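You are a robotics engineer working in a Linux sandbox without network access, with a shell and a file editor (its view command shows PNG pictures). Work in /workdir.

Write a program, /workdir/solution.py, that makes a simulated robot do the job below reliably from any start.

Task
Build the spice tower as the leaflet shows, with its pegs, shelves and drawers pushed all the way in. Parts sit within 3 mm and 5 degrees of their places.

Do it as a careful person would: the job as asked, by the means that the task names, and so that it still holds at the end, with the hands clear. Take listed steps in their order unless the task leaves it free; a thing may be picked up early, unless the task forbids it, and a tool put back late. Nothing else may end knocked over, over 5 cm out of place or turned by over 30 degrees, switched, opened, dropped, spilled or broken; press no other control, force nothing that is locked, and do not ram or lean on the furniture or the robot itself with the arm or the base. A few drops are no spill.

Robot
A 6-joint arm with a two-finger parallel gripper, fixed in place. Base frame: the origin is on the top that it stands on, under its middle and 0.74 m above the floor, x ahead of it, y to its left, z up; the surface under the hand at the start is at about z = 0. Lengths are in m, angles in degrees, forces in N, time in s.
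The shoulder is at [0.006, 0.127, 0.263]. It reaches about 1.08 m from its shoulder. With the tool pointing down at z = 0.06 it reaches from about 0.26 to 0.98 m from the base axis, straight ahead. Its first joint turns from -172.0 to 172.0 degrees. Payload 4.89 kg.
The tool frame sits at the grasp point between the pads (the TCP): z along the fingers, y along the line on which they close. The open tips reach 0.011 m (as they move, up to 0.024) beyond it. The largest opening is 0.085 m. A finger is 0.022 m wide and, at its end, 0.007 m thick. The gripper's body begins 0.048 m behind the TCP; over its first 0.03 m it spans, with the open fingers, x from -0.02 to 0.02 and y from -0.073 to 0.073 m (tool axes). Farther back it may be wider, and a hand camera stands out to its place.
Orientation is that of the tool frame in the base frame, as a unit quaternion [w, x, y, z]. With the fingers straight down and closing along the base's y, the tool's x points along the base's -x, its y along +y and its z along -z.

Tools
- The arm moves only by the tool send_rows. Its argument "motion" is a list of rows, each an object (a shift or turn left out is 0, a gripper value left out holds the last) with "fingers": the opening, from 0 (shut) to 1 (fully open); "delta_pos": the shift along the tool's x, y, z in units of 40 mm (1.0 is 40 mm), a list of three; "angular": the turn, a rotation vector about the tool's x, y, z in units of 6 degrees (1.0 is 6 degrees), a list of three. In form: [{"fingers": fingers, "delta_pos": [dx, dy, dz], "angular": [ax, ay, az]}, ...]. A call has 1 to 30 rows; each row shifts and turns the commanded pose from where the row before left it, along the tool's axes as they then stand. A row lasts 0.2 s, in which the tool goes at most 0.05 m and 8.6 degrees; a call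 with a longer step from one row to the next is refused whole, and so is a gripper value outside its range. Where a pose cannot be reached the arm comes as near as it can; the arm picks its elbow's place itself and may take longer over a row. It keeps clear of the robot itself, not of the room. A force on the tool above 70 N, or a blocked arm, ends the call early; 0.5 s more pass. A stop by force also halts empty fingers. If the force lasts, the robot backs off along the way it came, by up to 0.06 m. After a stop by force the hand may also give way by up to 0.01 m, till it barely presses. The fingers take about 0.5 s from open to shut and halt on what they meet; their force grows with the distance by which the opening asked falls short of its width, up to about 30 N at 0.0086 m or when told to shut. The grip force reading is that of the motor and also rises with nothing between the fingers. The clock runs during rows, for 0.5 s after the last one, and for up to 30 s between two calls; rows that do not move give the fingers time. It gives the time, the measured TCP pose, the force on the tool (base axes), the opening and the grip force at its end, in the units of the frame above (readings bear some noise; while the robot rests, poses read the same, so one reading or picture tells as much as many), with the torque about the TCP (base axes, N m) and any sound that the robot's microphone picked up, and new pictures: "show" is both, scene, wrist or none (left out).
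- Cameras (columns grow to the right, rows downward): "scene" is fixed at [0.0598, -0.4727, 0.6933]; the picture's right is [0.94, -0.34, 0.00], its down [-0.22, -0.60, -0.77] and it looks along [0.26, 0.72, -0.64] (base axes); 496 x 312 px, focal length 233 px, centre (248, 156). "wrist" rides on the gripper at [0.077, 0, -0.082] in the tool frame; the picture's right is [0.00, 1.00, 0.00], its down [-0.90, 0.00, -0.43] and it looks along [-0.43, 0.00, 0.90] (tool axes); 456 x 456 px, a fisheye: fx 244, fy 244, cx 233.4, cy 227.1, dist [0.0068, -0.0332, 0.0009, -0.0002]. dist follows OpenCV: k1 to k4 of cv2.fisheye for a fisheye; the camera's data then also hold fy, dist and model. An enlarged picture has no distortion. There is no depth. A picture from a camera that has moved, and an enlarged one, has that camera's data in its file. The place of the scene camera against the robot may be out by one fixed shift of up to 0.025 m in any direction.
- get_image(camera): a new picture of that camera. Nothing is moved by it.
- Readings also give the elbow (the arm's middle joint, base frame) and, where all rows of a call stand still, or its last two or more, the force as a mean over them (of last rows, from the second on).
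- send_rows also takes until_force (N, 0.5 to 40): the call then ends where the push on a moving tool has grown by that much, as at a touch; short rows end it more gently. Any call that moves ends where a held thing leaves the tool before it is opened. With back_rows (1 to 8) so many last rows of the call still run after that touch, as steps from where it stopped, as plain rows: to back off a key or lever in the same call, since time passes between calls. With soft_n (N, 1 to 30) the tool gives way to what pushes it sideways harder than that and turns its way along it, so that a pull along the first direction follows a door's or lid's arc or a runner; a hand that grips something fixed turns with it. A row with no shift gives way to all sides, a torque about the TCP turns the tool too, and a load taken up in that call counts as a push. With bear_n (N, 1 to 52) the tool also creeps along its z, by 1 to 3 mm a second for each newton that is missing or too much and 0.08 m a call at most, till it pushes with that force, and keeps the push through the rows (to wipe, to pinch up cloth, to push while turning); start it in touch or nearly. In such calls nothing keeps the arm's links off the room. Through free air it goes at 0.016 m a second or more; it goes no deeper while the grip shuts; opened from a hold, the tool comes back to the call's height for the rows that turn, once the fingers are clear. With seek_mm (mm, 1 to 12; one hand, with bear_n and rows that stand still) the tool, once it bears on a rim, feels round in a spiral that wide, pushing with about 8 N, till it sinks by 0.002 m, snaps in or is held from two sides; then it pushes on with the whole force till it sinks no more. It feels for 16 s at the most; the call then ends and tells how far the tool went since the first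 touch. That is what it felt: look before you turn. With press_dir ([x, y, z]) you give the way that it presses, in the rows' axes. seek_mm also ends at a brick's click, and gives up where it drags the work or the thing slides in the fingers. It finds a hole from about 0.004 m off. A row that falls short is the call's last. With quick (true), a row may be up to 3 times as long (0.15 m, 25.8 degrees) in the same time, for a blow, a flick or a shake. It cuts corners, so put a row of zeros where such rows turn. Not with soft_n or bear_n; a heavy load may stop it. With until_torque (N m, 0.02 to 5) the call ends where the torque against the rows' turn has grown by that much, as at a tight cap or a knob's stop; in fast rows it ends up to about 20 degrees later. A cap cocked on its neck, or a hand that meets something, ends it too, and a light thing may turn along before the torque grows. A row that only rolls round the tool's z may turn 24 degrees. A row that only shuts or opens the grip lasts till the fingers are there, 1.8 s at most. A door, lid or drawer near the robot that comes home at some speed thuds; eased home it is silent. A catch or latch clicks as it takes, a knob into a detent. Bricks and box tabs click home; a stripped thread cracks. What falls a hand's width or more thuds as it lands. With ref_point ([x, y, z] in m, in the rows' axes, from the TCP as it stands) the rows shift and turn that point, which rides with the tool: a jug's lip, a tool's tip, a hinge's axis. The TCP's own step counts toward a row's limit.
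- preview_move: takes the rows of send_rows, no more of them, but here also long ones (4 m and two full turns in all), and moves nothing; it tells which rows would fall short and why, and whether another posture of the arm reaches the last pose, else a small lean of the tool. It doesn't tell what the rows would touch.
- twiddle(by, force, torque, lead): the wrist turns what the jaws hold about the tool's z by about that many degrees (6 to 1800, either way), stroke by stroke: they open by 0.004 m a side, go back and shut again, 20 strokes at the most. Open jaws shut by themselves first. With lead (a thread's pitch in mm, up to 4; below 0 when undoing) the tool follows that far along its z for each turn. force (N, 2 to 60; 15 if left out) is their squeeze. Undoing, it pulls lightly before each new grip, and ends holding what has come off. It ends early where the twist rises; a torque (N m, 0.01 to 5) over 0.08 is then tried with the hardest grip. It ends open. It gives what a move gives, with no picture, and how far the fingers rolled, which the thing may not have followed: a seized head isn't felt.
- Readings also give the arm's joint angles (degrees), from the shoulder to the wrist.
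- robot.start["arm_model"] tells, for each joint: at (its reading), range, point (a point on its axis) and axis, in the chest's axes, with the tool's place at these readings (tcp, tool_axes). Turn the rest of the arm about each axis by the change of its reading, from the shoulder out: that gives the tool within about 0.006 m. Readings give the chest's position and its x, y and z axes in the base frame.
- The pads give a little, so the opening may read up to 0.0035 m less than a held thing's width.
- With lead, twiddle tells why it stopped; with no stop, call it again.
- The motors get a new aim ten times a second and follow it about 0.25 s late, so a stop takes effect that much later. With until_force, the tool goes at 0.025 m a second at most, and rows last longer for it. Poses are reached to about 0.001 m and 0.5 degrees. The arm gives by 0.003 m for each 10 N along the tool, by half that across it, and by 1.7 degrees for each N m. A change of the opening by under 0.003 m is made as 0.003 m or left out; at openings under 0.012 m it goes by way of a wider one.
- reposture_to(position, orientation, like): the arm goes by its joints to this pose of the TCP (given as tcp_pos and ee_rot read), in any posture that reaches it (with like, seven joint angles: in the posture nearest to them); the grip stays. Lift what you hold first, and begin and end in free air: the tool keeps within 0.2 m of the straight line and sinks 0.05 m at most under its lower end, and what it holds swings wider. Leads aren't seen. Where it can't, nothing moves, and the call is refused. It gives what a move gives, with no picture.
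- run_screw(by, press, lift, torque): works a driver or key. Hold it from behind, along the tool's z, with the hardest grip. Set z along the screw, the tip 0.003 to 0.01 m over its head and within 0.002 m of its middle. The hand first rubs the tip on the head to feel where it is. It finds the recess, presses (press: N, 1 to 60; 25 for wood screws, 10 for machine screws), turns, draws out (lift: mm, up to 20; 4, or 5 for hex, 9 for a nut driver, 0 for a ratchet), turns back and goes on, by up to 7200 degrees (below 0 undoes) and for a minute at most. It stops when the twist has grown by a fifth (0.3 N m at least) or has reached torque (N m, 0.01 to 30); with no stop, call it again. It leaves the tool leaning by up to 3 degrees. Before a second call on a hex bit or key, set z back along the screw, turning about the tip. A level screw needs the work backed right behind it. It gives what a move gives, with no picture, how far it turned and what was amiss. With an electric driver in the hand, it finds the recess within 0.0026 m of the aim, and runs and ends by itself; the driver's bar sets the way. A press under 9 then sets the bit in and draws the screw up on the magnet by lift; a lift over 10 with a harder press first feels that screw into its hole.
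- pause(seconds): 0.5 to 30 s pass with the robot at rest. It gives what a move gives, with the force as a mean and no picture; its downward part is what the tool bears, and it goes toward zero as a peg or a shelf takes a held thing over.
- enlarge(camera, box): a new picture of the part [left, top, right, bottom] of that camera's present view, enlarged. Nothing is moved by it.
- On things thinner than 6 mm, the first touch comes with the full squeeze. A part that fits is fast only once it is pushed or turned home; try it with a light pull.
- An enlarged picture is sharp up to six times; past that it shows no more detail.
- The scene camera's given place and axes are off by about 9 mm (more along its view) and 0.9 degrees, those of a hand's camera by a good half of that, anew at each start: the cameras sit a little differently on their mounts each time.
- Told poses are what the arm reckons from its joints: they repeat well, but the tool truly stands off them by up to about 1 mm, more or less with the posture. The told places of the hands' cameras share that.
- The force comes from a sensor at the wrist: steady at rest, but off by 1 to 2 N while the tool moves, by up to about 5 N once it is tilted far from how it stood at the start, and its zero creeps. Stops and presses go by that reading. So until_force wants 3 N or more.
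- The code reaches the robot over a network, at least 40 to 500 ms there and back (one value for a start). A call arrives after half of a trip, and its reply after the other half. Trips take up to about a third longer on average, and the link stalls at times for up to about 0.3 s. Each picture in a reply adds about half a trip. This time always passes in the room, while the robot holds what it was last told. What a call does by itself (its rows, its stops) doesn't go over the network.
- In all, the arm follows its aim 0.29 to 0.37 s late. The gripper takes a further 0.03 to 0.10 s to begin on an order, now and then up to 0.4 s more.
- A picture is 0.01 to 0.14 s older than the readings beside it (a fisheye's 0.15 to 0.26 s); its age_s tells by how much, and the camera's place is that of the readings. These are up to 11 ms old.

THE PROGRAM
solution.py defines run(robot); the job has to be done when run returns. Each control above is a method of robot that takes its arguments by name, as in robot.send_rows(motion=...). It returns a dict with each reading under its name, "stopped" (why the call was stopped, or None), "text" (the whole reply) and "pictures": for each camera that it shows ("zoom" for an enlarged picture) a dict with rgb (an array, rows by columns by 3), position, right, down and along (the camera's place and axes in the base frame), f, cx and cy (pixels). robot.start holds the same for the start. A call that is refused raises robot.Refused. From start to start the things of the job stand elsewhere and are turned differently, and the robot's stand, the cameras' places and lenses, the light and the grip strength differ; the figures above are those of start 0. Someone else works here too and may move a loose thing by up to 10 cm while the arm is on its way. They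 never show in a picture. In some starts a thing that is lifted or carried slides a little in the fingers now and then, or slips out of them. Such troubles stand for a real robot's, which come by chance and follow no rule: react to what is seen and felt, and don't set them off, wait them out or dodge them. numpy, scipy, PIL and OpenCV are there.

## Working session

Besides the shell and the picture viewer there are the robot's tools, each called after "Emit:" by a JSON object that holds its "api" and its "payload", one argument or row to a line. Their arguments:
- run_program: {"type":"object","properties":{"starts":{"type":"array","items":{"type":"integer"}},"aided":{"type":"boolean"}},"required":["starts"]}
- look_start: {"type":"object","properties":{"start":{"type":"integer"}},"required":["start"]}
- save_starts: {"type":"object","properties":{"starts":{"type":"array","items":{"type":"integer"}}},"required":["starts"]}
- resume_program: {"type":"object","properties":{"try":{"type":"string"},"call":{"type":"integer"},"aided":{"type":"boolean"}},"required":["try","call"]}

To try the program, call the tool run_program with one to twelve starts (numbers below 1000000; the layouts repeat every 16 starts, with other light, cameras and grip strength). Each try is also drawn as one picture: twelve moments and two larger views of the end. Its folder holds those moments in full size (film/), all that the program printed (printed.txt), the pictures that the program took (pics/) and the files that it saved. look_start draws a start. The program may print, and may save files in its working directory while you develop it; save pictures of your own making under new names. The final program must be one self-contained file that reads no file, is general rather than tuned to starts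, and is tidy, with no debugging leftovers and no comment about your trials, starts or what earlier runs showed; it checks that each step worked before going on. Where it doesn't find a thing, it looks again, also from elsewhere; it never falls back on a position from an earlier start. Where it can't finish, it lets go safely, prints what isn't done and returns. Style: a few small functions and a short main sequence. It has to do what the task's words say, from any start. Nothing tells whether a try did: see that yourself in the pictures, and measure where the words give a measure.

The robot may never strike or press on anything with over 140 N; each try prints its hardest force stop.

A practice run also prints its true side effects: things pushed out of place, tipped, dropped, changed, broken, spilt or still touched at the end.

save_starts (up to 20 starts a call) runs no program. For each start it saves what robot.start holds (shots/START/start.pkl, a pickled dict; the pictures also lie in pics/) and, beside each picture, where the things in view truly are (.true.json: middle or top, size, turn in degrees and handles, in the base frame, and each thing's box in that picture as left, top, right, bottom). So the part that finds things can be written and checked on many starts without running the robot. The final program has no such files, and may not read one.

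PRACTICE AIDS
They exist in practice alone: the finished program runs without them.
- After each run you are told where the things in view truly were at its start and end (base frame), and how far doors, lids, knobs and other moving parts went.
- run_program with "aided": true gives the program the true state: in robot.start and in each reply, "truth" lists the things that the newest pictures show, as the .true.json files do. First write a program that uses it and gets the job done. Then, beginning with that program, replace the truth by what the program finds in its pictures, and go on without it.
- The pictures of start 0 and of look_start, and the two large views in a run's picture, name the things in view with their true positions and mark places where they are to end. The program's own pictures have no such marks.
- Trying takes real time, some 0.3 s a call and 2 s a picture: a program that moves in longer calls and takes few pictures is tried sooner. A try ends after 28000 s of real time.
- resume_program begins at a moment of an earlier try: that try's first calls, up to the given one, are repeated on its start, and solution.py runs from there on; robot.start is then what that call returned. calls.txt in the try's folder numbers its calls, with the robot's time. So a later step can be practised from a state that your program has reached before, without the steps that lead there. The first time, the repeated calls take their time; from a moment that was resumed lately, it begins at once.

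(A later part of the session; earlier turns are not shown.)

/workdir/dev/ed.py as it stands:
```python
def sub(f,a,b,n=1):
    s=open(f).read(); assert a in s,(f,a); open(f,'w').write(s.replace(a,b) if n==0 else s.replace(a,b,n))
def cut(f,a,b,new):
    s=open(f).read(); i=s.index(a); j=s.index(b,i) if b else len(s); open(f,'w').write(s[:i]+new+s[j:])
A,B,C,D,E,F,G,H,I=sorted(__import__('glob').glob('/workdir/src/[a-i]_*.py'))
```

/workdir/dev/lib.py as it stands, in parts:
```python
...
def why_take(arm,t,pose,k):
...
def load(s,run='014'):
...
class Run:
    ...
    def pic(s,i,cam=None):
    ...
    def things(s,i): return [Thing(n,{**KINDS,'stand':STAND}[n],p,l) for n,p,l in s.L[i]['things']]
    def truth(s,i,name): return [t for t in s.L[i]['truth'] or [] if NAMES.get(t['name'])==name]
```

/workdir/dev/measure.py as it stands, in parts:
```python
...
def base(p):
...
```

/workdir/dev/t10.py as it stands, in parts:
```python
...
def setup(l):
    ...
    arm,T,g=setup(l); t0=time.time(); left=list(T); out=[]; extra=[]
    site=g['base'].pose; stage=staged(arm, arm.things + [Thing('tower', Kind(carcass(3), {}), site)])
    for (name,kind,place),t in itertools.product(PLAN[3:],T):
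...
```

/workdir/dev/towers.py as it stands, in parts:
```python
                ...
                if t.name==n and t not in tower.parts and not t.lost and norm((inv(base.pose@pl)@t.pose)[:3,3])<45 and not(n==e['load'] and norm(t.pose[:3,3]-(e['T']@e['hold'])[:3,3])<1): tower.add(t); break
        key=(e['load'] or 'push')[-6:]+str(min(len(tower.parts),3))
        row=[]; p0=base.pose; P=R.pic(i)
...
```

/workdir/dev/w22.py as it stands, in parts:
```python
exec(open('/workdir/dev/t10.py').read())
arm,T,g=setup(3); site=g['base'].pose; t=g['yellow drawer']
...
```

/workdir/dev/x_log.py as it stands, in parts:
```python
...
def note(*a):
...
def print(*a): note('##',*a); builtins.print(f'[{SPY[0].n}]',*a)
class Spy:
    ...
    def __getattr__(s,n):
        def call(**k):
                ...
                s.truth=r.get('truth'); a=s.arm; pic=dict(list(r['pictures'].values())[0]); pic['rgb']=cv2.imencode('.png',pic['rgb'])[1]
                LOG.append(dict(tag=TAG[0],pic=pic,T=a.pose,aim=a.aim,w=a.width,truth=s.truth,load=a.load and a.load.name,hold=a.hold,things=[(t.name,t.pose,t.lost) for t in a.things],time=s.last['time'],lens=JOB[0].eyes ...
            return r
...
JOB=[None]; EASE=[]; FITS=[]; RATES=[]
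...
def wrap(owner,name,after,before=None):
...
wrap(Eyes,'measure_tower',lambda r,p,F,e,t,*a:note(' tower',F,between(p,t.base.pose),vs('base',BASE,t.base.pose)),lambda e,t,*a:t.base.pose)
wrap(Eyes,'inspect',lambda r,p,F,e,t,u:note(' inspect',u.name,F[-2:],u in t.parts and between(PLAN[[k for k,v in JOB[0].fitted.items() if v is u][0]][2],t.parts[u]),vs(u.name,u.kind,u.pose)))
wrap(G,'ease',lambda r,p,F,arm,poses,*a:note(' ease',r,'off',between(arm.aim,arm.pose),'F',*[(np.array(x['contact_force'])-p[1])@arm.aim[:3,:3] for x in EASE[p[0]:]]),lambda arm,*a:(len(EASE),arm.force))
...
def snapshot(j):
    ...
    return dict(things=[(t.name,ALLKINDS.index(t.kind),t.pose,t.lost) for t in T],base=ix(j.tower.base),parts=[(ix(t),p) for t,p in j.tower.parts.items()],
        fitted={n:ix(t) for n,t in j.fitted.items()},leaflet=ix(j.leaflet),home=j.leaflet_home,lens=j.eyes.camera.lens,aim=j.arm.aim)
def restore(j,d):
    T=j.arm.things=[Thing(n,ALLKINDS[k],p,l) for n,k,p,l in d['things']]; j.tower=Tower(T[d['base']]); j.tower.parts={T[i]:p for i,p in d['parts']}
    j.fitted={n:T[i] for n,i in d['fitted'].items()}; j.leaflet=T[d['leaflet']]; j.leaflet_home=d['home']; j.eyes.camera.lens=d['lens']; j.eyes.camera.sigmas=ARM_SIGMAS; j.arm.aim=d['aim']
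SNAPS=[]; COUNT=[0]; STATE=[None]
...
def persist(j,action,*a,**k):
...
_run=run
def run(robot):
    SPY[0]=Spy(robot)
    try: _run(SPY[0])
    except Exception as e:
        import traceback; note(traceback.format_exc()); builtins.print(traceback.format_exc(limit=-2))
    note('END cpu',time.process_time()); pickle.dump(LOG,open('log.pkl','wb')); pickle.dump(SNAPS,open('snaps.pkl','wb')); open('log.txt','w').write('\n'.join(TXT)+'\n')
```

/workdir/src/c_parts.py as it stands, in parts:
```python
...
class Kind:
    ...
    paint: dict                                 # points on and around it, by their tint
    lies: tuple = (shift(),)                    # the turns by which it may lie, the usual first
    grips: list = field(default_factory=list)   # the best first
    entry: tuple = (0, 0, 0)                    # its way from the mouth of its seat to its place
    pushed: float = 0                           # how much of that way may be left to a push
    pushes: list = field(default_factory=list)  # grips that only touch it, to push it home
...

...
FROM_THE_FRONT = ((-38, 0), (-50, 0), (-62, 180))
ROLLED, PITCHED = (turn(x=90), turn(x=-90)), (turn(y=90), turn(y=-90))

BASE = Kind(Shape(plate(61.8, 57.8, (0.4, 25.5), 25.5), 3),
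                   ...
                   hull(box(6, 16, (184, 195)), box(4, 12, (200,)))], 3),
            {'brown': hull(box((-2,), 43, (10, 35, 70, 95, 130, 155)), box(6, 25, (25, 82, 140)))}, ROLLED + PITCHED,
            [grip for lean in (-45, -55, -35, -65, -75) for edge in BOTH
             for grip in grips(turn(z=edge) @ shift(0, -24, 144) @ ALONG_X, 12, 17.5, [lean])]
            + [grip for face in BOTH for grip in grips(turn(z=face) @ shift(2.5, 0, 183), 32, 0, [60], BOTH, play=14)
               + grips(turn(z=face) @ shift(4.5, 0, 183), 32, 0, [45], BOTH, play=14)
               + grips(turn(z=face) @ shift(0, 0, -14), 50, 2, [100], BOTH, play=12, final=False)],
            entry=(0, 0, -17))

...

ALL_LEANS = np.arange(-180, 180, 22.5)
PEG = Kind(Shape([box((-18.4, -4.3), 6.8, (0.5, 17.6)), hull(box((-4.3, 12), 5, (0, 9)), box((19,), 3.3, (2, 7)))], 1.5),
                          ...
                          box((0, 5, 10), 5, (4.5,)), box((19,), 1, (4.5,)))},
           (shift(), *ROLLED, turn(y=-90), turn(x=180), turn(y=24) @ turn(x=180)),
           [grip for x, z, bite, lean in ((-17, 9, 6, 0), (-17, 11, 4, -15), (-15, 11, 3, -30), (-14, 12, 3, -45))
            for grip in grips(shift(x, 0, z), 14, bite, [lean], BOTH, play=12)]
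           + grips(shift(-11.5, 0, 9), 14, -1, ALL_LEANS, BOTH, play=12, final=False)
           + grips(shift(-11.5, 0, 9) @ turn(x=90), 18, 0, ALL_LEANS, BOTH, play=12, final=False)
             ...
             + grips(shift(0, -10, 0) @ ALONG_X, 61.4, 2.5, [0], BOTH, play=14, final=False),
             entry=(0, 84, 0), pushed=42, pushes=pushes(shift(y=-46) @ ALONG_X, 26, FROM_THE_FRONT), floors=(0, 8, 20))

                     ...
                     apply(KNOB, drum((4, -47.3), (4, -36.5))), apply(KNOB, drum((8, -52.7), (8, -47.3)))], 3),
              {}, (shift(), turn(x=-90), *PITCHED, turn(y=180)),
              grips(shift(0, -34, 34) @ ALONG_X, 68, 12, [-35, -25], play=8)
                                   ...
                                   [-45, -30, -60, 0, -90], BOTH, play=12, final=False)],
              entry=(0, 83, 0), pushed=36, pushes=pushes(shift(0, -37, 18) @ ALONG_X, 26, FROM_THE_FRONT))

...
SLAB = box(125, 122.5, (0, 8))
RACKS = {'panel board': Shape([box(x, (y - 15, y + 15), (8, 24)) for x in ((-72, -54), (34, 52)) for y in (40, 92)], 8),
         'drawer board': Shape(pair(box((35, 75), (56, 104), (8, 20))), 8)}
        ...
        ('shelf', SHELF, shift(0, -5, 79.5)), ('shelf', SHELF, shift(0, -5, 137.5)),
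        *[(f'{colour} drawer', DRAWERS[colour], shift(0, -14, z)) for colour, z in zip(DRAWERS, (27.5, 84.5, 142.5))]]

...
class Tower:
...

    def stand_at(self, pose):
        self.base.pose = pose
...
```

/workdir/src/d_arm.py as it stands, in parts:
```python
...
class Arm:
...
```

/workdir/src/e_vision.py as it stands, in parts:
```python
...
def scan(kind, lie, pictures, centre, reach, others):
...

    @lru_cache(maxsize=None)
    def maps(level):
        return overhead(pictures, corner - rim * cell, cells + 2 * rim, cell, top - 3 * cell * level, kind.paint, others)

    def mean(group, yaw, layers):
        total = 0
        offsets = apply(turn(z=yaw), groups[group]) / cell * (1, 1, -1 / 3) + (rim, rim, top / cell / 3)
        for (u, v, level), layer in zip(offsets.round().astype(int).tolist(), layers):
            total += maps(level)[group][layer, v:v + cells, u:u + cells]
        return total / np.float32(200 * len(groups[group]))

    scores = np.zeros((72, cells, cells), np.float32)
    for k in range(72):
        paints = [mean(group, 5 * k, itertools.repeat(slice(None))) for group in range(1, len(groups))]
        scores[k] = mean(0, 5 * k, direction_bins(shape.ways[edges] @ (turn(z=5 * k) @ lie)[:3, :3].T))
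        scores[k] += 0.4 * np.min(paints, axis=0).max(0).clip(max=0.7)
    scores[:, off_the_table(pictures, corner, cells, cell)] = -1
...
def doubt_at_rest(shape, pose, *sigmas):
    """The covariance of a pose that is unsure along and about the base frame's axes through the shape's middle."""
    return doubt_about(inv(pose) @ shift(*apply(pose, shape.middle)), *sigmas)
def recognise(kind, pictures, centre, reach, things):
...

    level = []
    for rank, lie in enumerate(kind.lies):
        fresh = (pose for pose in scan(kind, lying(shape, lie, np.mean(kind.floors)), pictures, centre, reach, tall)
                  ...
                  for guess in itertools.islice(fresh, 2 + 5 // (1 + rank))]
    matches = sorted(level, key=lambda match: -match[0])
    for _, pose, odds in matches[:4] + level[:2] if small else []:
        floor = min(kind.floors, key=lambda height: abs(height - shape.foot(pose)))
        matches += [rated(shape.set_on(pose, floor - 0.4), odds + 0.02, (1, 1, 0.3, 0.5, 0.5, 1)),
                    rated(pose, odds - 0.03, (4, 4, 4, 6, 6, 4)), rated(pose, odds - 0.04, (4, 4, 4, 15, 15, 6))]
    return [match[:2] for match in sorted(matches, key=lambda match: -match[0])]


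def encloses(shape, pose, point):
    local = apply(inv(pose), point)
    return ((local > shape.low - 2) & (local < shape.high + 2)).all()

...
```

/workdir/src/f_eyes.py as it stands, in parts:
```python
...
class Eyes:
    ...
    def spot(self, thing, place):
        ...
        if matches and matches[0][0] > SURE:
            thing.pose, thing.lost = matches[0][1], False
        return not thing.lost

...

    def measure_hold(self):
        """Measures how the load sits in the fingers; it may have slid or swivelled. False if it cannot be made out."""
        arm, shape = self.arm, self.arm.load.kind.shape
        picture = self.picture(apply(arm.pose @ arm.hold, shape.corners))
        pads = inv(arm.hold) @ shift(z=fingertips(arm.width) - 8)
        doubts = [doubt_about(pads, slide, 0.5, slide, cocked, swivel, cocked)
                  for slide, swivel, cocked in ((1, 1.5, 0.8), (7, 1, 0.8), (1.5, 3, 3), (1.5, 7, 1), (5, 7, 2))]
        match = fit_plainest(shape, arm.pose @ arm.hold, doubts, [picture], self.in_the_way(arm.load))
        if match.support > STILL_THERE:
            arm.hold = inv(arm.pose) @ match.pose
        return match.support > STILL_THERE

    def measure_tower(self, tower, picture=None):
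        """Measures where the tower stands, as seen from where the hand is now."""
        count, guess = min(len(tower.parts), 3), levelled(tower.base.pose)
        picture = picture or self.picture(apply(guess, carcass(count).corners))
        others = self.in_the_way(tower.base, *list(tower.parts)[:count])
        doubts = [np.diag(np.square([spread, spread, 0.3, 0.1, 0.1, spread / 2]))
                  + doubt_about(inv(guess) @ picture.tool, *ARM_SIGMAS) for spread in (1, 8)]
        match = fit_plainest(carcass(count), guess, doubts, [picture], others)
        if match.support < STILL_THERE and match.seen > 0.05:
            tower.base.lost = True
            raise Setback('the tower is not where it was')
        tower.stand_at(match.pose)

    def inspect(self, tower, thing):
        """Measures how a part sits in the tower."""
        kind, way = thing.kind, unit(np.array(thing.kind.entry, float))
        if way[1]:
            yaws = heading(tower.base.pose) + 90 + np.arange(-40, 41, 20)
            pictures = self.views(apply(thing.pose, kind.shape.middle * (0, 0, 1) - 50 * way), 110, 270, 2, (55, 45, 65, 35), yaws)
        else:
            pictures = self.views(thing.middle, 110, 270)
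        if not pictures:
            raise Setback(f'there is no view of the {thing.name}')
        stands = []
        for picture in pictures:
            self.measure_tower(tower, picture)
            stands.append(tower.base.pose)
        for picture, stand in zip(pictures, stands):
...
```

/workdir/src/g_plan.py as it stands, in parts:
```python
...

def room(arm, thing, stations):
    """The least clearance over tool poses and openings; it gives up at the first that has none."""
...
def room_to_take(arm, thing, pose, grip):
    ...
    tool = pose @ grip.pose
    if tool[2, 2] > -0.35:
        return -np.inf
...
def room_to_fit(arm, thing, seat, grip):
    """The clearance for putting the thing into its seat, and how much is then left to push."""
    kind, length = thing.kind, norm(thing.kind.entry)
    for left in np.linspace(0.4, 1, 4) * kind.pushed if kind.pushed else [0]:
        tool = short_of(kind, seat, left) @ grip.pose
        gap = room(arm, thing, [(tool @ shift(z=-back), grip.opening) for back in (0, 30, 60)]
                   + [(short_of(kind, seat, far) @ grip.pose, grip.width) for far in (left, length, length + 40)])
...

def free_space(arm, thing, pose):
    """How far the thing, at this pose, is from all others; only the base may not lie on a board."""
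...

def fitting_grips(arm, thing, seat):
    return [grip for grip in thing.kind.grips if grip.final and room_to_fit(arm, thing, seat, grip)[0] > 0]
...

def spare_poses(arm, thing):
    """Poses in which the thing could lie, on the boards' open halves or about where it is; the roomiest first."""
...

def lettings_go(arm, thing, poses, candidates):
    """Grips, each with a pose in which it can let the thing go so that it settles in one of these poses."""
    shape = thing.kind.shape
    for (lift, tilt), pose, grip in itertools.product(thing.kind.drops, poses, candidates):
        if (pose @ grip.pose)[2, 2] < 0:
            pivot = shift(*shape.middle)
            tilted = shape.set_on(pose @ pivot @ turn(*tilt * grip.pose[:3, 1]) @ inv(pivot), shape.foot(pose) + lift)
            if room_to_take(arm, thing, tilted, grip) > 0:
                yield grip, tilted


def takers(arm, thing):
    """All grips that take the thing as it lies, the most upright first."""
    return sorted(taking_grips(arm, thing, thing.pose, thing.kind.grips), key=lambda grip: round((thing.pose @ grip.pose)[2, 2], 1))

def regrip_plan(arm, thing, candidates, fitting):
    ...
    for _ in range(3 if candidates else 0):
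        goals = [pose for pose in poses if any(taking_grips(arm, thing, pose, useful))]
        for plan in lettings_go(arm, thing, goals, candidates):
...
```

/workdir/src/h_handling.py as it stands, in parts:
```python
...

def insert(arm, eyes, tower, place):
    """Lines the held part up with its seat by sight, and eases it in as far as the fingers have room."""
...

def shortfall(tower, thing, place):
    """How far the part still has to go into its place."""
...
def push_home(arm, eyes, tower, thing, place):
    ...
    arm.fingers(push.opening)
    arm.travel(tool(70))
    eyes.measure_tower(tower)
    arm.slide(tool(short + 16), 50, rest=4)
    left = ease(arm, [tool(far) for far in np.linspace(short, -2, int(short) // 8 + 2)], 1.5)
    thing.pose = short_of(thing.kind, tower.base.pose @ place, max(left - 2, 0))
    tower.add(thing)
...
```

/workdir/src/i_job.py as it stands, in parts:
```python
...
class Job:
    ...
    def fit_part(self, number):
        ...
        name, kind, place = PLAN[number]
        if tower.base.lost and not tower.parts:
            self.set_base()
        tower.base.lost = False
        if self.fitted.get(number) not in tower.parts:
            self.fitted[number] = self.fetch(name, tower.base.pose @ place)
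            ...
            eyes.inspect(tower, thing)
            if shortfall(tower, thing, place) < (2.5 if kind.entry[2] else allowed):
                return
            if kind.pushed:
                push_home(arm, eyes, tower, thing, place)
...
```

```bash
cd /workdir && python - <<'E'
exec(open('dev/ed.py').read())
# parts
sub(C,'''    pushed: float = 0 ''','''    lift: float = 0                             # how much higher than its place it is carried in
    pushed: float = 0 ''')
sub(C,'''ROLLED, PITCHED = (turn(x=90), turn(x=-90)), (turn(y=90), turn(y=-90))
''','')
sub(C,'''box(6, 25, (25, 82, 140)))}, ROLLED + PITCHED,''','''box(6, 25, (25, 82, 140)))},
            tuple(turn(x=90) @ turn(z=roll) for roll in (0, 180, 90, -90, 30, -30, 150, -150, 60, -60, 120, -120)),''')
sub(C,'''            + [grip for face in BOTH for grip in grips(turn(z=face) @ shift(2.5''','''            + grips(shift(z=186) @ ALONG_X, 12, 9, (45, -45, 60, -60, 30, -30, 75, -75), BOTH, play=8)
            + [grip for face in BOTH for grip in grips(turn(z=face) @ shift(2.5''')
sub(C,'''            entry=(0, 0, -17))''','''            entry=(0, 0, -17), floors=(0, 8, 24))''')
sub(C,'ALL_LEANS = np.arange(-180, 180, 22.5)','ALL_LEANS = range(-180, 180, 15)')
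sub(C,'(shift(), *ROLLED, turn(y=-90),','(shift(), turn(x=90), turn(x=-90), turn(y=-90),')
cut(C,'           + grips(shift(-11.5, 0, 9), 14, -1','SHELF = ','''           + grips(shift(0, 0, 4.5) @ ALONG_X, 38, -0.5, ALL_LEANS, BOTH, play=10, final=False)
           + [grip for bite in (1, -3.5) for roll, width in ((0, 14), (90, 18))
              for grip in grips(shift(-11.5, 0, 9) @ turn(x=roll), width, bite, ALL_LEANS, BOTH, play=10, final=False)],
           entry=(23, 0, 0), lift=1.5, pushed=12, pushes=pushes(shift(-19, 0, 5.5), 0, itertools.product((-10, -25, 0), BOTH)),
           drops=tuple(itertools.product((0, 3.5, 7), (0, 15, -15))))

''')
sub(C,'entry=(0, 84, 0), pushed=42,','entry=(0, 84, 0), lift=0.5, pushed=42,')
sub(C,'entry=(0, 83, 0), pushed=36,','entry=(0, 83, 0), lift=1.5, pushed=36,')
sub(C,'*PITCHED, turn(y=180)','turn(y=90), turn(y=-90), turn(y=180)')
sub(C,'200.5','200',0); sub(C,'79.5','79'); sub(C,'137.5','137'); sub(C,'(27.5, 84.5, 142.5)','(26, 83, 141)')
cut(C,'@lru_cache(maxsize=None)\ndef carcass','    def stand_at','''@lru_cache(maxsize=None)
def assembly(count):
    """The base with so many parts of the plan in their places, as one kind of thing."""
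    parts = [(BASE, shift())] + [(kind, place) for _, kind, place in PLAN[:count]]
    return Kind(Shape([apply(place, piece) for kind, place in parts for piece in kind.shape.pieces], 3),
                {'brown': np.vstack([apply(place, kind.paint['brown']) for kind, place in parts[:4]])}, floors=(0,))


class Tower:
    """The base, and the parts that are in it with their poses against it."""

    def __init__(self, base):
        self.base, self.parts = base, {}
        self.done = 0    # so many steps of the plan have been seen to be done

''')
# planning
sub(G,'np.linspace(0.4, 1, 4)','np.linspace(0.65, 1, 4)')
sub(G,'''        tool = short_of(kind, seat, left) @ grip.pose
''','''        tool = short_of(kind, seat, left) @ grip.pose
''')
sub(G,'''    kind, length = thing.kind, norm(thing.kind.entry)
''','''    kind, length, seat = thing.kind, norm(thing.kind.entry), shift(z=thing.kind.lift) @ seat
''')
cut(G,'def lettings_go','def takers','''def lettings_go(arm, thing, poses, candidates):
    """Grips, each with a pose in which it can let the thing go so that it settles in one of these poses."""
    shape, pivot = thing.kind.shape, shift(*thing.kind.shape.middle)
    for (lift, tilt), grip in itertools.product(thing.kind.drops, candidates):
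        swing = pivot @ turn(*tilt * grip.pose[:3, 1]) @ inv(pivot)
        for pose in poses:
            if (pose @ swing @ grip.pose)[2, 2] < STEEPEST:
                tilted = shape.set_on(pose @ swing, shape.foot(pose) + lift)
                if hand_shape(round(grip.width)).foot(tilted @ grip.pose) > shape.foot(pose) + 1 \\
                        and room_to_take(arm, thing, tilted, grip) > 0.7:
                    yield grip, tilted


''')
sub(G,'tool[2, 2] > -0.35','tool[2, 2] > STEEPEST')
sub(G,'def room(arm','''STEEPEST = -0.35    # things are taken up and laid down with the tool pointing down by at least this much


def room(arm''')
sub(G,'if any(taking_grips(arm, thing, pose, useful))]','if any(taking_grips(arm, thing, shift(z=-0.7) @ pose, useful))]')
sub(I,"Kind(carcass(3), {})","assembly(3)")
# vision
sub(E,'''    level = []
''','''    def intrudes(pose):
        return any(other.distance(apply(inv(place) @ pose, shape.points)).min() < -3.5
                   or shape.distance(apply(inv(pose) @ place, other.points)).min() < -3.5 for other, place in others)

    level = []
''')
sub(E,"    return [match[:2] for match in sorted(matches, key=lambda match: -match[0])]","    return [match[:2] for match in sorted(matches, key=lambda match: -match[0]) if not (small and intrudes(match[1]))]")
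sub(E,'''    """The covariance of a pose that is unsure along and about the base''','''    """The covariance of a pose that is unsure along and about the base''')
sub(F,'''            thing.pose, thing.lost = matches[0][1], False
''','''            shape, pose = thing.kind.shape, matches[0][1]
            floor = min(thing.kind.floors[:2], key=lambda height: abs(height - shape.foot(pose)))
            thing.pose, thing.lost = shape.set_on(pose, max(shape.foot(pose), floor - 0.5)), False
''')
cut(F,'    def measure_hold','    def inspect','''    def measure_hold(self):
        """Measures how the load sits in the fingers; it may have slid down or swivelled. False if it cannot be made out."""
        arm, shape = self.arm, self.arm.load.kind.shape
        picture = self.picture(apply(arm.pose @ arm.hold, shape.corners))
        pads = inv(arm.hold) @ shift(z=fingertips(arm.width) - 8)
        down = np.r_[pads[:3, :3] @ (arm.pose[2, :3] * (1, 0, 1)), 0, 0, 0]
        loose = min(shape.radius / 60, 1)    # small things have no leverage to turn in the fingers
        doubts = [doubt_about(pads, play, 0.5, play, *loose ** 2 * np.array([cocked, swivel, cocked]) + 0.1) + np.outer(down, down) * slide ** 2
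                  for play, slide, swivel, cocked in ((0.6, 0, 1.5, 0.8), (0.6, 8, 1, 0.8), (1, 0, 3, 3), (1, 0, 7, 1), (4, 6, 9, 2))]
        match = fit_plainest(shape, arm.pose @ arm.hold, doubts, [picture], self.in_the_way(arm.load))
        if match.support > STILL_THERE:
            arm.hold = inv(arm.pose) @ match.pose
        return match.support > STILL_THERE

    def measure_tower(self, tower, picture=None):
        """Measures where the tower stands, as seen from where the hand is now. False if it cannot be made out."""
        shape, guess = assembly(tower.done).shape, levelled(tower.base.pose)
        picture = picture or self.picture(apply(guess, shape.corners))
        others = self.in_the_way(tower.base, *list(tower.parts)[:tower.done])
        doubts = [np.diag(np.square([spread, spread, 0.3, 0.1, 0.1, spread / 2]))
                  + doubt_about(inv(guess) @ picture.tool, *ARM_SIGMAS) for spread in (1, 5)]
        match = fit_plainest(shape, guess, doubts, [picture], others)
        if match.support > STILL_THERE + 0.05:
            tower.stand_at(match.pose)
        return match.support > STILL_THERE + 0.05

    def find_tower(self, tower):
        """Finds the tower as a whole; it may have been pushed about."""
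        was, members = tower.base.pose, (tower.base, *tower.parts)
        whole = Thing('tower', assembly(tower.done), was)
        for member in members:
            member.lost = True
        self.find(whole)
        for member in members:
            member.lost = False
        tower.stand_at(min((levelled(whole.pose @ turn(z=yaw)) for yaw in BOTH), key=lambda pose: norm(between(was, pose)[3:])))

''')
sub(F,'''            self.measure_tower(tower, picture)
''','''            if not self.measure_tower(tower, picture):
                tower.base.lost = True
                raise Setback('the tower is not where it was')
''')
# handling
cut(H,'def insert(','def shortfall','''def approach(arm, eyes, tower, pose):
    """Takes the tool to a pose against the tower, and measures the tower from there or else from elsewhere."""
    arm.travel(tower.base.pose @ pose)
    if not eyes.measure_tower(tower):
        eyes.find_tower(tower)
        arm.travel(tower.base.pose @ pose)


def insert(arm, eyes, tower, place):
    """Lines the held part up with its seat by sight, and eases it in as far as the fingers have room."""
    thing, kind, length = arm.load, arm.load.kind, norm(arm.load.kind.entry)
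    closing = arm.grip.pose[:3, 1]
    unsure = unit(np.cross(kind.entry, closing)) if kind.entry[2] else np.array([0, 0, 1])

    def tool(far, aside=(0, 0, 0)):
        return tower.base.pose @ short_of(kind, place, far) @ shift(*aside) @ shift(z=kind.lift) @ inv(arm.hold)

    def measure_hold():
        if not eyes.measure_hold():
            raise Setback(f'the {thing.name} does not sit right in the fingers')

    approach(arm, eyes, tower, inv(tower.base.pose) @ tool(length + 40))
    measure_hold()
    try:
        for aside in ((0, 0, 0), 1.3 * unsure, -1.3 * unsure, closing, -closing):
            arm.slide(tool(length + 9, aside), 40, rest=4)
            measure_hold()
            eyes.measure_tower(tower)
            gap, left = room_to_fit(arm, thing, tower.base.pose @ place, replace(arm.grip, pose=inv(arm.hold)))
            if gap < -1:
                raise Setback(f'the hand has no room to put the {thing.name} in')
            arm.slide(tool(length + 3, aside), 30, rest=4)
            stations = [length - 1, length - 4, *np.linspace(length - 8, left, int(length - left) // 12 + 2)]
            if ease(arm, [tool(far, aside) for far in stations], 8 if kind.entry[2] else 1.2) < 2.5:
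                let_go(arm, arm.grip.opening)
                return tower.add(thing)
        raise Setback(f'the {thing.name} does not go in')
    except Setback:
        arm.slide(tool(length + 40), 30)
        raise


''')
sub(H,'''    arm.travel(tool(70))
    eyes.measure_tower(tower)
''','''    approach(arm, eyes, tower, inv(tower.base.pose) @ tool(70))
''')
sub(H,'np.linspace(short, -2, int(short) // 8 + 2)]','[*np.linspace(short, 0, int(short) // 10 + 2), -1.5, -3]]')
sub(H,'max(left - 2, 0)','max(left - 3, 0)')
# job
sub(I,'''        if tower.base.lost and not tower.parts:
            self.set_base()
        tower.base.lost = False
''','''        if tower.base.lost:
            eyes.find_tower(tower) if tower.parts else self.set_base()
''')
sub(I,'''else allowed):
                return''','''else allowed):
                tower.done = max(tower.done, number + 1)
                return''')
cut(I,'def run(robot)',None,'''def run(robot):
    job = Job(robot)
    try:
        job.persist(job.survey)
        job.persist(job.clear_leaflet)
        for board in [thing for thing in job.arm.things if thing.name in BOARDS]:
            job.persist(job.find_parts, board)
        job.persist(job.set_base)
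        job.persist(job.clear_site)
        for number in range(len(PLAN)):
            job.persist(job.fit_part, number)
        for number in (9, 8, 7, 4, 3):
            job.persist(job.fit_part, number)
        print('The tower is built.')
    except Setback:
        print('Not done:', ', '.join(name for name, _, _ in PLAN[job.tower.done if job.tower else 0:]) or 'the last check')
    for action in (job.return_leaflet, job.withdraw):
        with suppress(Setback):
            job.persist(action, tries=3)
''')
E
grep -n "carcass" src/*.py dev/t10.py dev/x_log.py; cat dev/t10.py; cat > /tmp/q.py <<'E'
exec(open('/workdir/dev/lib.py').read())
np.set_printoptions(precision=1,suppress=True,linewidth=200)
R=Run('020_start1')
print([(t['centre'],t['tilt'],t['yaw']) for t in R.truth(53,'side')])
for i,place in ((49,(390,-744,51)),(53,(350,-731,20)),(55,(338,-748,51)),(115,(351,-239,7)),(120,(334,-748,51))):
    P=[R.pic(i),R.pic(i+1)]; T=[t for t in R.things(i) if not t.lost]; t0=time.time()
    r=recognise(SIDE,P,np.array(place),45,T)
    print(i,len([t for t in T if t.name=='side']),[(round(float(a),2),apply(p,SIDE.shape.middle),p[2,:3]) for a,p in r[:2]],round(time.time()-t0))
E
python /tmp/q.py
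```

```text
dev/t10.py:31:    site=g['base'].pose; stage=staged(arm, arm.things + [Thing('tower', Kind(carcass(3), {}), site)])
"t10.py n_random layout... : dry run of the whole plan incl. regrips"
exec(open('/workdir/dev/lib.py').read())
import os
np.set_printoptions(precision=0,suppress=True,linewidth=200)
def settle(kind,pose):
    lie=max(kind.lies,key=lambda l:l[2,:3]@pose[2,:3]); R=(pose@inv(lie))
    return shift(*apply(pose,kind.shape.middle)[:2],0)@turn(z=heading(R))@lying(kind.shape,lie,8)
def chain(arm,loose,seat):
    out=[]
    for _ in range(5):
        t,fitting,g=choose_part(arm,loose,seat)
        if g: return t,out+[f'G{t.kind.grips.index(g)}']
        for t in loose:
            p=regrip_plan(arm,t,takers(arm,t),fitting)
            if p: t.pose=settle(t.kind,p[1]); out.append(f'r{t.kind.grips.index(p[0])}'); break
        else: break
    return loose[0],out+['NONE']
def setup(l):
    arm=Arm(Fake(l)); T=layout(l); T.sort(key=lambda t:t.name!='panel board'); arm.things+=T; g={t.name:t for t in T}
    home=g['leaflet'].pose
    for d in (0,80,-80,100,-100,140,-140,180,-180):
        if not hinders(arm,g['leaflet'],home@shift(y=20*(d!=0))@shift(d)): break
    g['leaflet'].pose=home@shift(d); b=g['base']; f=f'/tmp/site{l}.pkl'
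    if not os.path.exists(f): pickle.dump(b.pose if workable(arm,b.pose,3) else choose_site(arm,b)[1],open(f,'wb'))
    b.pose=pickle.load(open(f,'rb'))
    return arm,T,g
if __name__=='__main__' and len(sys.argv)>2:
  rng=np.random.default_rng(1)
  for l in map(int,sys.argv[2:]):
    arm,T,g=setup(l); t0=time.time(); left=list(T); out=[]; extra=[]
    site=g['base'].pose; stage=staged(arm, arm.things + [Thing('tower', Kind(carcass(3), {}), site)])
    for (name,kind,place),t in itertools.product(PLAN[3:],T):
        if t.name==name and not takers(stage,t) and takers(arm,t):
            p=regrip_plan(stage,t,takers(arm,t),fitting_grips(stage,t,site@place)); out.append(f"early {name} {p and kind.grips.index(p[0])}")
            if p: t.pose=settle(kind,p[1])
    for n,(name,kind,place) in enumerate(PLAN):
        seat=g['base'].pose@place; loose=[t for t in left if t.name==name]
        for k in range(int(sys.argv[1]) if n in (1,4,8) else 0):
            t=loose[0]; keep=t.pose
            for _ in range(50):
                li=rng.integers(len(kind.lies)) if kind is not SIDE else 2+rng.integers(2); f=rng.uniform(0,.7); xy=keep[:2,3]*(1-f)+f*seat[:2,3]+rng.normal(0,35,2)
                onb=any(encloses(b.kind.shape,b.pose,np.r_[xy,4]) for b in T if b.name in BOARDS)
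                t.pose=shift(*xy)@turn(z=rng.uniform(0,360))@lying(kind.shape,kind.lies[li],8*onb)
                if free_space(arm,t,shift(z=9-8*onb)@t.pose)>0.5: break
            t1=time.time(); d=norm(xy-seat[:2,3]); extra.append(f'{name[:2]}{li}@{d:.0f}:'+''.join(chain(arm,[t],seat)[1])+f'({time.time()-t1:.0f}s)'); t.pose=keep
        t,c=chain(arm,loose,seat); out.append(name[:2]+':'+''.join(c)); left.remove(t); t.pose=seat
    print(l,*out,round(time.time()-t0),*extra,flush=True)
[([0.334, -0.748, 0.051], 90, -177.0), ([0.367, -0.754, 0.056], 90, -177.0)]
49 1 [(0.27, array([ 371.6, -754.6,   47.8]), array([ 0.5, -0.9, -0. ])), (0.27, array([ 369.7, -754.6,   53.2]), array([ 0.5, -0.9, -0. ]))] 7
53 1 [(0.41, array([ 368.1, -754.4,   54.8]), array([ 0.5, -0.9, -0. ])), (0.35, array([ 368.7, -754.9,   48.2]), array([ 0.5, -0.9, -0. ]))] 6
55 0 [(0.47, array([ 367. , -754.6,   54.1]), array([ 0.6, -0.8, -0. ])), (0.46, array([ 367. , -754.6,   54. ]), array([ 0.6, -0.8, -0. ]))] 6
115 1 [(0.35, array([ 349.2, -238.2,    4.4]), array([-1. ,  0.2,  0.1])), (0.3, array([ 349.1, -242.5,    5.8]), array([-1.,  0.,  0.]))] 6
120 0 [(0.39, array([ 367.4, -756.9,   54.3]), array([ 0.6, -0.8,  0. ])), (0.28, array([ 334.1, -748.3,   50. ]), array([-0.1,  1. , -0. ]))] 6
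```

```bash
cd /workdir && python - <<'E'
exec(open('dev/ed.py').read())
cut(E,'    def intrudes(pose):','    level = []','''    def intrudes(pose):
        solids = others + [(GROUND, thing.pose) for thing in things if thing.name in BOARDS]
        return shape.foot(pose) < -4 or any(
            min(solid.distance(apply(inv(place) @ pose, shape.points)).min(),
                shape.distance(apply(inv(pose) @ place, solid.points)).min()) < -4.5 for solid, place in solids)

    def best(matches):
        return sorted((match for match in matches if not (small and intrudes(match[1]))), key=lambda match: -match[0])

''')
cut(E,'    matches = sorted(level, key','def encloses','''    matches = sorted(level, key=lambda match: -match[0])
    for _, pose, odds in matches[:4] + level[:2] if small else []:
        floor = min(kind.floors, key=lambda height: abs(height - shape.foot(pose)))
        matches += [rated(shape.set_on(pose, floor - 0.4), odds + 0.02, (1, 1, 0.3, 0.5, 0.5, 1)),
                    rated(pose, odds - 0.03, (4, 4, 4, 6, 6, 4)), rated(pose, odds - 0.04, (4, 4, 4, 15, 15, 6))]
    for rating, pose, odds in best(matches)[:3] if small else []:
        matches += [rated(pose, min(odds, -0.04), (4, 4, 6, 5, 5, 3))] if rating < 0.45 else []
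    return [match[:2] for match in best(matches)]


''')
sub(C,"RACKS = {","GROUND = Shape([box(123, 120.5, (-40, 8))], 20)    # a board with the table under it\nRACKS = {")
sub('dev/t10.py',"Kind(carcass(3), {})","assembly(3)")
E
python /tmp/q.py; cat dev/spots.py; (time python dev/t10.py 0 0 3 8 9 14 2) 2>&1 | cut -c1-250
```

```text
[([0.334, -0.748, 0.051], 90, -177.0), ([0.367, -0.754, 0.056], 90, -177.0)]
49 1 [(0.51, array([ 366.7, -754.7,   55.4]), array([-0.6,  0.8, -0. ])), (0.5, array([ 366.7, -754.7,   55.4]), array([-0.6,  0.8, -0. ]))] 9
53 1 [(0.51, array([ 366.9, -754.6,   54.6]), array([ 0.6, -0.8,  0. ])), (0.5, array([ 366.9, -754.6,   54.6]), array([ 0.6, -0.8,  0. ]))] 8
55 0 [(0.49, array([ 367. , -754.6,   54. ]), array([ 0.6, -0.8, -0. ])), (0.47, array([ 367. , -754.6,   54.1]), array([ 0.6, -0.8, -0. ]))] 6
115 1 [(0.15, array([ 349.7, -209. ,   20.5]), array([1., 0., 0.])), (0.14, array([ 391.9, -266.1,   50.7]), array([-0.,  1., -0.]))] 6
120 0 [(0.39, array([ 367.6, -757. ,   53.4]), array([-0.6,  0.8, -0. ])), (0.39, array([ 367.8, -756.9,   53.2]), array([-0.6,  0.8, -0. ]))] 6
"replays the logged close looks: spots.py run..."
exec(open('/workdir/dev/lib.py').read())
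import re
def cases(run):
    R=Run(run); seen={}
    for line in open(f'/workdir/runs/{run}/log.txt'):
        m=re.match(r'\[\d+ p(\d+) t\d+\]\s+spot (.+?) (True|False) \[.*?\] \[(.*?)\]',line)
        if not m or m[2]=='leaflet': continue
        i=int(m[1]); name=m[2]; place=np.array(m[4].split(),float); idx=[k for k in (i-1,i) if R.L[k]['tag']=='spot']
        key=(name,*(place//30)); seen[key]=seen.get(key,0)+1
        if seen[key]>2 or not idx: continue
        T=[t for t in R.things(i) if not t.lost]
        tr=[t for k in idx for t in R.truth(k,name) if abs(np.array(t['centre'])*1000-place)[:2].max()<48 and not any(u.name==name and norm(u.middle-np.array(t['centre'])*1000)<15 for u in T)]
        yield R,idx,name,place,T,tr[0] if tr else None
if __name__=='__main__':
  for run in sys.argv[1:]:
    good={}; bad={}
    for R,idx,name,place,T,tr in cases(run):
        P=[R.pic(k) for k in idx]; kind=KINDS[name]; r=recognise(kind,P,place,45,T)
        if not r:
            if tr: good.setdefault(name,[]).append(f'NONE@{idx[-1]}')
            continue
        pt=paint_support(kind,r[0][1],P,scenery(T)); s=f"{r[0][0]*100:.0f}/{pt*10:.0f}"
        if tr:
            d=norm(apply(r[0][1],kind.shape.middle)-np.array(tr['centre'])*1000); dt=abs(np.degrees(np.arccos(r[0][1][2,2].clip(-1,1)))-tr['tilt'])
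            good.setdefault(name,[]).append(s+(f'(d{d:.0f} t{dt:.0f}@{idx[-1]})' if d>3.5 or dt>2.2 else ''))
        else: bad.setdefault(name,[]).append(s)
    print(run,'TRUE',' | '.join(k[:6]+' '+' '.join(v) for k,v in good.items()),'\n   FALSE',' | '.join(k[:6]+' '+' '.join(sorted(v,key=lambda s:-int(s.split('/')[0]))[:6]) for k,v in bad.items()))
0 si:G0 si:G6 to:G0 pe:G0 pe:r200r41G0 sh:G1 sh:G1 gr:r2G0 ye:G1 bl:G1 15
3 early peg 41 early yellow drawer None si:G0 si:G2 to:G0 pe:G0 pe:G0 sh:G1 sh:G1 gr:r2G0 ye:NONE bl:G1 12
8 early peg 104 si:G0 si:G6 to:G0 pe:G0 pe:r41G0 sh:G1 sh:G1 gr:G1 ye:r2G0 bl:G1 13
9 early peg 104 si:G2 si:G8 to:G0 pe:G0 pe:r41G1 sh:G1 sh:G1 gr:G1 ye:r2G0 bl:G1 14
14 si:G0 si:G6 to:G0 pe:G0 pe:r174G0 sh:G2 sh:G1 gr:r2G0 ye:r2G0 bl:G1 9
2 early peg 82 si:G0 si:G2 to:G0 pe:G0 pe:G0 sh:G1 sh:G1 gr:r2G0 ye:r22G1 bl:G1 8

real	1m11.594s
user	1m13.296s
sys	0m0.105s
```

```bash
cd /workdir && python - <<'E'
exec(open('dev/ed.py').read())
cut(G,'def free_space','def fitting_grips','''def obstacles(arm, thing, height):
    """The shapes and poses of what a thing at this height can run into; above a board, only its rack counts."""
    return [(RACKS[other.name] if other.name in BOARDS and height > 4 else other.kind.shape, other.pose) for other in arm.known(thing)]


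def free_space(arm, thing, pose):
    """How far the thing, at this pose, is from all others."""
    own = thing.kind.shape
    return min(min(shape.distance(apply(inv(place) @ pose, own.points)).min(),
                   norm(outside(apply(inv(pose) @ place, shape.points), own.low, own.high), axis=1).min())
               for shape, place in obstacles(arm, thing, own.foot(pose)))


''')
cut(G,'def spare_poses','def lettings_go','''def spare_spots(arm, thing):
    """Roomy spots on the boards and on the table between the things of the job, near to the thing if possible."""
    boards = [other.pose for other in arm.things if other.name in BOARDS]
    corners = np.vstack([apply(other.pose, other.kind.shape.corners) for other in arm.known() if other.kind is not STAND])
    rim = ConvexHull(corners[corners[:, 2] < 10, :2]).equations
    spots = np.vstack([apply(board, box(tuple(range(-400, 401, 25)), tuple(range(-300, 301, 25)), (0,))) for board in boards])
    spots = spots[(spots[:, :2] @ rim[:, :2].T + rim[:, 2]).max(1) < -45]
    spots[:, 2] = 8 * np.any([(abs(apply(inv(board), spots)[:, :2]) < 92).all(1) for board in boards], axis=0)
    merits = -norm(spots - thing.middle, axis=1) / 25
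    for height in (0, 8):
        level = spots[:, 2] == height
        gaps = [shape.distance(apply(inv(place), spots[level] + (0, 0, 5))) for shape, place in obstacles(arm, thing, height)]
        merits[level] += np.min(gaps, axis=0).clip(max=thing.kind.shape.radius + 45)
    for _ in range(8):
        spot = spots[merits.argmax()]
        merits[norm(spots - spot, axis=1) < 70] = -np.inf
        yield spot


def spare_poses(arm, thing):
    """Poses in which the thing could be laid, at the spare spots or about where it is; the roomiest first."""
    shape = thing.kind.shape
    spots = [*spare_spots(arm, thing), (*thing.middle[:2], shape.foot(thing.pose))]
    poses = (shift(*spot) @ turn(z=yaw) @ lying(shape, lie, 0) for lie in thing.kind.lies[:4] for spot in spots for yaw in range(0, 360, 30))
    spaces = [(min(free_space(arm, thing, pose), 50) // 10, pose) for pose in poses]
    return [pose for space, pose in sorted(spaces, key=lambda entry: -entry[0]) if space > 0]


''')
sub(C,"the turns by which it may lie, the usual first","the turns by which it may lie; it is only laid in the first four")
sub('dev/t10.py',"lying(kind.shape,lie,8)","lying(kind.shape,lie,8*(kind.shape.foot(pose)>7.5))")
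E
(time python dev/t10.py 0 3 0 2) 2>&1 | cut -c1-250 & (time python dev/t10.py 3 4 1) 2>&1 | cut -c1-450; wait
```

```text
3 early peg 41 early yellow drawer 16 si:G0 si:G2 to:G0 pe:G2 pe:G0 sh:G1 sh:G1 gr:r2G0 ye:G1 bl:G1 11
0 si:G0 si:G6 to:G0 pe:G0 pe:r200r41G0 sh:G1 sh:G1 gr:r2G1 ye:G1 bl:G1 15
2 early peg 82 si:G0 si:G2 to:G0 pe:G0 pe:G0 sh:G1 sh:G1 gr:r2G1 ye:r22G1 bl:G1 11

real	0m37.797s
user	0m37.326s
sys	0m0.175s
4 si:G0 si:G2 to:G0 pe:G0 pe:G0 sh:G1 sh:G1 gr:r2G0 ye:r8G0 bl:G1 41 si2@285:NONE(2s) si3@242:NONE(2s) si3@114:G34(0s) pe2@99:r126r24G0(12s) pe1@83:NONE(1s) pe2@100:r24G0(2s) ye3@267:r44r40G0(10s) ye1@273:r36G0(2s) ye2@401:NONE(2s)
1 si:G2 si:G6 to:G6 pe:G0 pe:G1 sh:G1 sh:G1 gr:G1 ye:G1 bl:G1 45 si2@303:NONE(3s) si3@304:NONE(2s) si3@377:NONE(2s) pe4@144:r54r41G1(11s) pe1@206:r41G0(3s) pe3@112:r94r184G2(9s) ye1@218:r36G0(2s) ye4@358:r61G0(2s) ye4@404:NONE(10s)

real	1m27.689s
user	1m27.328s
sys	0m0.195s
```

```bash
cd /workdir && cat > /tmp/q.py <<'E'
import sys; sys.argv=['x']
exec(open('/workdir/dev/t10.py').read())
arm,T,g=setup(4); sides=[t for t in T if t.name=='side']; t=sides[0]; b=g['base']
print('base',b.pose[:2,3],heading(b.pose),'board',g['panel board'].pose[:2,3])
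for n in (0,1):
    seat=b.pose@PLAN[n][2]; print(n,[SIDE.grips.index(k) for k in fitting_grips(arm,t,seat)])
    if n==0: sides[1].pose=seat
for xy,h in (((330,-330),0),((200,-530),8)):
  for yaw in (0,90,180,270):
    t.pose=shift(*xy)@turn(z=yaw)@lying(SIDE.shape,SIDE.lies[2],h)
    print(xy,yaw,round(free_space(arm,t,t.pose)),[(i,why_take(arm,t,t.pose,k)) for i,k in enumerate(SIDE.grips) if (t.pose@k.pose)[2,2]<-.35 and i>=26])
print(len(list(spare_spots(arm,t))),np.array(list(spare_spots(arm,t))),len(spare_poses(arm,t)))
E
python /tmp/q.py | cut -c1-330
```

```text
base [ 461. -468.] 130.0 board [ 210. -480.]
0 [0, 1, 2, 3, 4, 5, 6, 7, 9, 10, 11, 12, 13, 14, 15, 16, 17, 18, 19, 20, 21, 22, 23, 26, 27, 28, 29]
1 [0, 1, 2, 3, 4, 5, 6, 7, 8, 10, 11, 12, 13, 14, 15, 16, 17, 18, 19, 20, 21, 24, 25, 28, 34, 35]
(330, -330) 0 -4 [(26, '0:panel board-4'), (27, '0:panel board-4'), (28, '0:panel board-4,peg-9'), (29, '0:panel board-4'), (30, '0:leaflet-55'), (31, '0:leaflet-55')]
(330, -330) 90 -4 [(26, 'ok'), (27, 'ok'), (28, 'ok'), (29, 'ok'), (30, '0:panel board-4'), (31, '0:panel board-4')]
(330, -330) 180 -4 [(26, '0:ik[(3, 155)]'), (27, '0:ik[(3, 155)]'), (28, '0:stand-14,leaflet-55'), (29, '0:stand-14,leaflet-55'), (30, '0:panel board-4'), (31, '0:panel board-4')]
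(330, -330) 270 -4 [(26, '0:stand-5'), (27, '0:stand-5'), (28, '0:stand-38,leaflet-7'), (29, '0:stand-38,leaflet-7'), (30, 'ok'), (31, 'ok')]
(200, -530) 0 -6 [(26, '0:ik[(6, -180)]'), (27, '0:top-5'), (28, '0:ik[(6, -180)]'), (29, '0:top-5'), (30, '0:ik[(6, -179)]'), (31, '2:panel board-1')]
(200, -530) 90 -5 [(26, '0:side-10'), (27, '0:side-10'), (28, '0:base-7,side-58'), (29, '0:side-58'), (30, '0:top-5'), (31, '0:top-5')]
(200, -530) 180 -5 [(26, '0:leaflet-2'), (27, '0:ik[(6, -179)]'), (28, '0:stand-26,leaflet-7'), (29, '0:ik[(6, -179)]'), (30, '0:top-5'), (31, '0:ik[(6, -180)]')]
(200, -530) 270 -5 [(26, '0:stand-22,top-5,leaflet-3'), (27, '0:stand-22,top-5,leaflet-3'), (28, '0:stand-38,top-5,leaflet-11'), (29, '0:stand-38,top-5,leaflet-11'), (30, 'ok'), (31, '4:side-3')]
8 [[ 510. -330.    0.]
 [ 411. -335.    0.]
 [ 210. -280.    0.]
 [ 397. -561.    0.]
 [ 260. -555.    8.]
 [ 185. -480.    8.]
 [ 285. -480.    8.]
 [ 539. -403.    0.]] 16
```

```bash
cd /workdir && python - <<'E'
exec(open('dev/ed.py').read())
X='dev/x_log.py'
sub(X,"leaflet=ix(j.leaflet),","done=j.tower.done,leaflet=ix(j.leaflet),")
sub(X,"j.fitted={n:T[i]","j.tower.done=d['done']; j.fitted={n:T[i]")
sub(X,"lens=JOB[0].eyes.camera.lens))","lens=JOB[0].eyes.camera.lens,done=JOB[0].tower and JOB[0].tower.done))")
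sub(X,"wrap(Eyes,'inspect'","wrap(Eyes,'find_tower',lambda r,p,F,e,t:note('## find_tower',between(p,t.base.pose)),lambda e,t:t.base.pose)\nwrap(Eyes,'inspect'")
sub('dev/towers.py',"        key=(","        tower.done=e.get('done',sum(norm(tower.parts[t][:3,3]-PLAN[k][2][:3,3])<4 for k,t in enumerate(tower.parts)))\n        key=(")
sub('dev/towers.py',"str(min(len(tower.parts),3))","str(tower.done)")
E
(python dev/towers.py 020_start2 020_start10 017_start4 020_start27 | cut -c1-170) & (for k in peg side shelf drawer top; do echo $k; python dev/holds.py $k measure_hold 020_start2 020_start14 019_start14 020_start5 020_start8 020_start9 | tail -6; done); wait
```

```text
peg
020_start2 169 drawer8 [0.  0.6 1.8 0.1]
020_start2 177 drawer8 [0.  0.6 1.8 0.1]
020_start10 137 shelf5 [13.7 10.9  0.3  1.9]
020_start27 98 peg4 [32.3 14.4  7.6  0.2]
side0 8 sup [38.7 43.1] seen [46.2 48.8] ex [0.6 1.5] ey [0.2 0.4] moved sup [7.6 9.4 9.5] seen [53.3 56. ]
side1 8 sup [37.2 38.8] seen [42.6 44.9] ex [0.5 1.2] ey [0.5 1.6] moved sup [ 4.5 14.3 15.4] seen [25. 42.]
top2 8 sup [35.4 39.9] seen [10.5 12.1] ex [0.3 0.9] ey [0.2 0.7] moved sup [ 3.6 11.3 15.4] seen [5.  7.9]
peg3 8 sup [43.  45.5] seen [ 9.5 12.3] ex [0.4 1.1] ey [0.4 1. ] moved sup [ 3.7  7.1 11.1] seen [ 2.8 11.2]
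push4 3 sup [34.2 43.1] seen [ 8.9 10.3] ex [1.2 1.9] ey [0.4 0.9] moved sup [10.2 12.9 13.6] seen [7.3 9. ]
peg4 10 sup [32.3 46.8] seen [ 8.7 13.3] ex [0.4 7.6] ey [0.3 0.8] moved sup [ 4.3  8.9 10.7] seen [ 7.6 11.1]
push5 5 sup [31.8 51.7] seen [7.9 9.9] ex [0.4 1.2] ey [0.7 1.2] moved sup [ 9.8 17.1 18.2] seen [8.3 8.7]
shelf5 20 sup [13.7 35.4] seen [5.5 9.5] ex [0.5 1.6] ey [0.1 1.9] moved sup [ 6.5 12.8 22.7] seen [3.7 7.8]
shelf6 16 sup [35.7 38.7] seen [ 5.9 11.4] ex [0.7 1.3] ey [0.7 1.5] moved sup [ 8.5 11.8 12.6] seen [5.4 9.9]
push6 2 sup [38.8 41.2] seen [14.8 16.2] ex [0.9 1. ] ey [0.3 0.5] moved sup [4.2 5.8 6.2] seen [16.1 16.4]
drawer7 4 sup [37.6 41.3] seen [5.7 6.4] ex [1.1 1.6] ey [0.3 0.6] moved sup [15.1 25.9 29. ] seen [4.2 5.9]
push7 2 sup [38.8 40. ] seen [5.6 5.6] ex [1.1 1.4] ey [0.1 0.1] moved sup [11.7 13.  13.4] seen [5.4 6.7]
drawer8 6 sup [ 0.  37.6] seen [0.6 2.6] ex [1.2 1.8] ey [0.3 0.6] moved sup [ 6.6 10.1 11.4] seen [1.  4.1]
push8 2 sup [32.7 33.4] seen [9.6 9.7] ex [1.1 1.2] ey [0.8 1.3] moved sup [3.4 4.7 5. ] seen [12.1 12.3]
drawer9 4 sup [34.  38.8] seen [3.5 6. ] ex [0.8 1.3] ey [0.9 1.6] moved sup [ 7.8 10.9 12. ] seen [4.3 5.3]
push9 2 sup [32.5 33.8] seen [13.6 13.7] ex [0.7 1.2] ey [0.9 1. ] moved sup [4.  5.1 5.4] seen [12.3 14. ]
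push10 1 sup [40.2 40.2] seen [6.2 6.2] ex [0.4 0.4] ey [0. 0.] moved sup [2.6 2.6 2.6] seen [5.7 5.7]
020_start5 104 True [29, 29, 29, 29, 29] [ 0.3  0.8 -1.4 -2.9]
020_start5 106 True [28, 29, 29, 29, 29] [-0.5  3.1  0.5 -2.9]
020_start5 108 True [35, 35, 35, 36, 35] [-0.5  2.8  0.4 -3.7]
020_start5 110 True [28, 28, 28, 28, 28] [ 0.2  3.3  1.  -3.2]
020_start5 112 False [-4, 19, 9, 1, 19] [ -0.7   4.1  -4.3 -19.7]
145 support pct [19. 32. 43. 46.] err [1.2 1.7 6. ]
side
020_start8 81 True [48, 48, 48, 48, 48] [-1.7 -0.6 -1.5  0.5]
52 support pct [41. 46. 49. 54.] err [0.9 1.9 2.3]
shelf
8 support pct [39.  40.4 43.  46.5] err [1.1 1.5 1.6]
drawer
020_start2 172 True [35, 35, 36, 36, 35] [ 2.4 -2.   0.6  0.2]
020_start2 178 True [33, 33, 33, 33, 33] [ 2.3 -0.3  0.6  0.2]
020_start2 185 True [35, 35, 36, 36, 39] [1.5 1.9 0.5 0.1]
020_start2 186 True [38, 37, 37, 37, 37] [ 2.7  0.1 -0.2 -0.3]
020_start2 188 True [39, 39, 39, 39, 39] [ 2.5 -0.8  0.4  0.2]
17 support pct [31.  33.  37.  39.8] err [2.1 2.7 3.2]
top
19 support pct [32.  33.8 36.  40.2] err [1.2 1.8 2. ]
```

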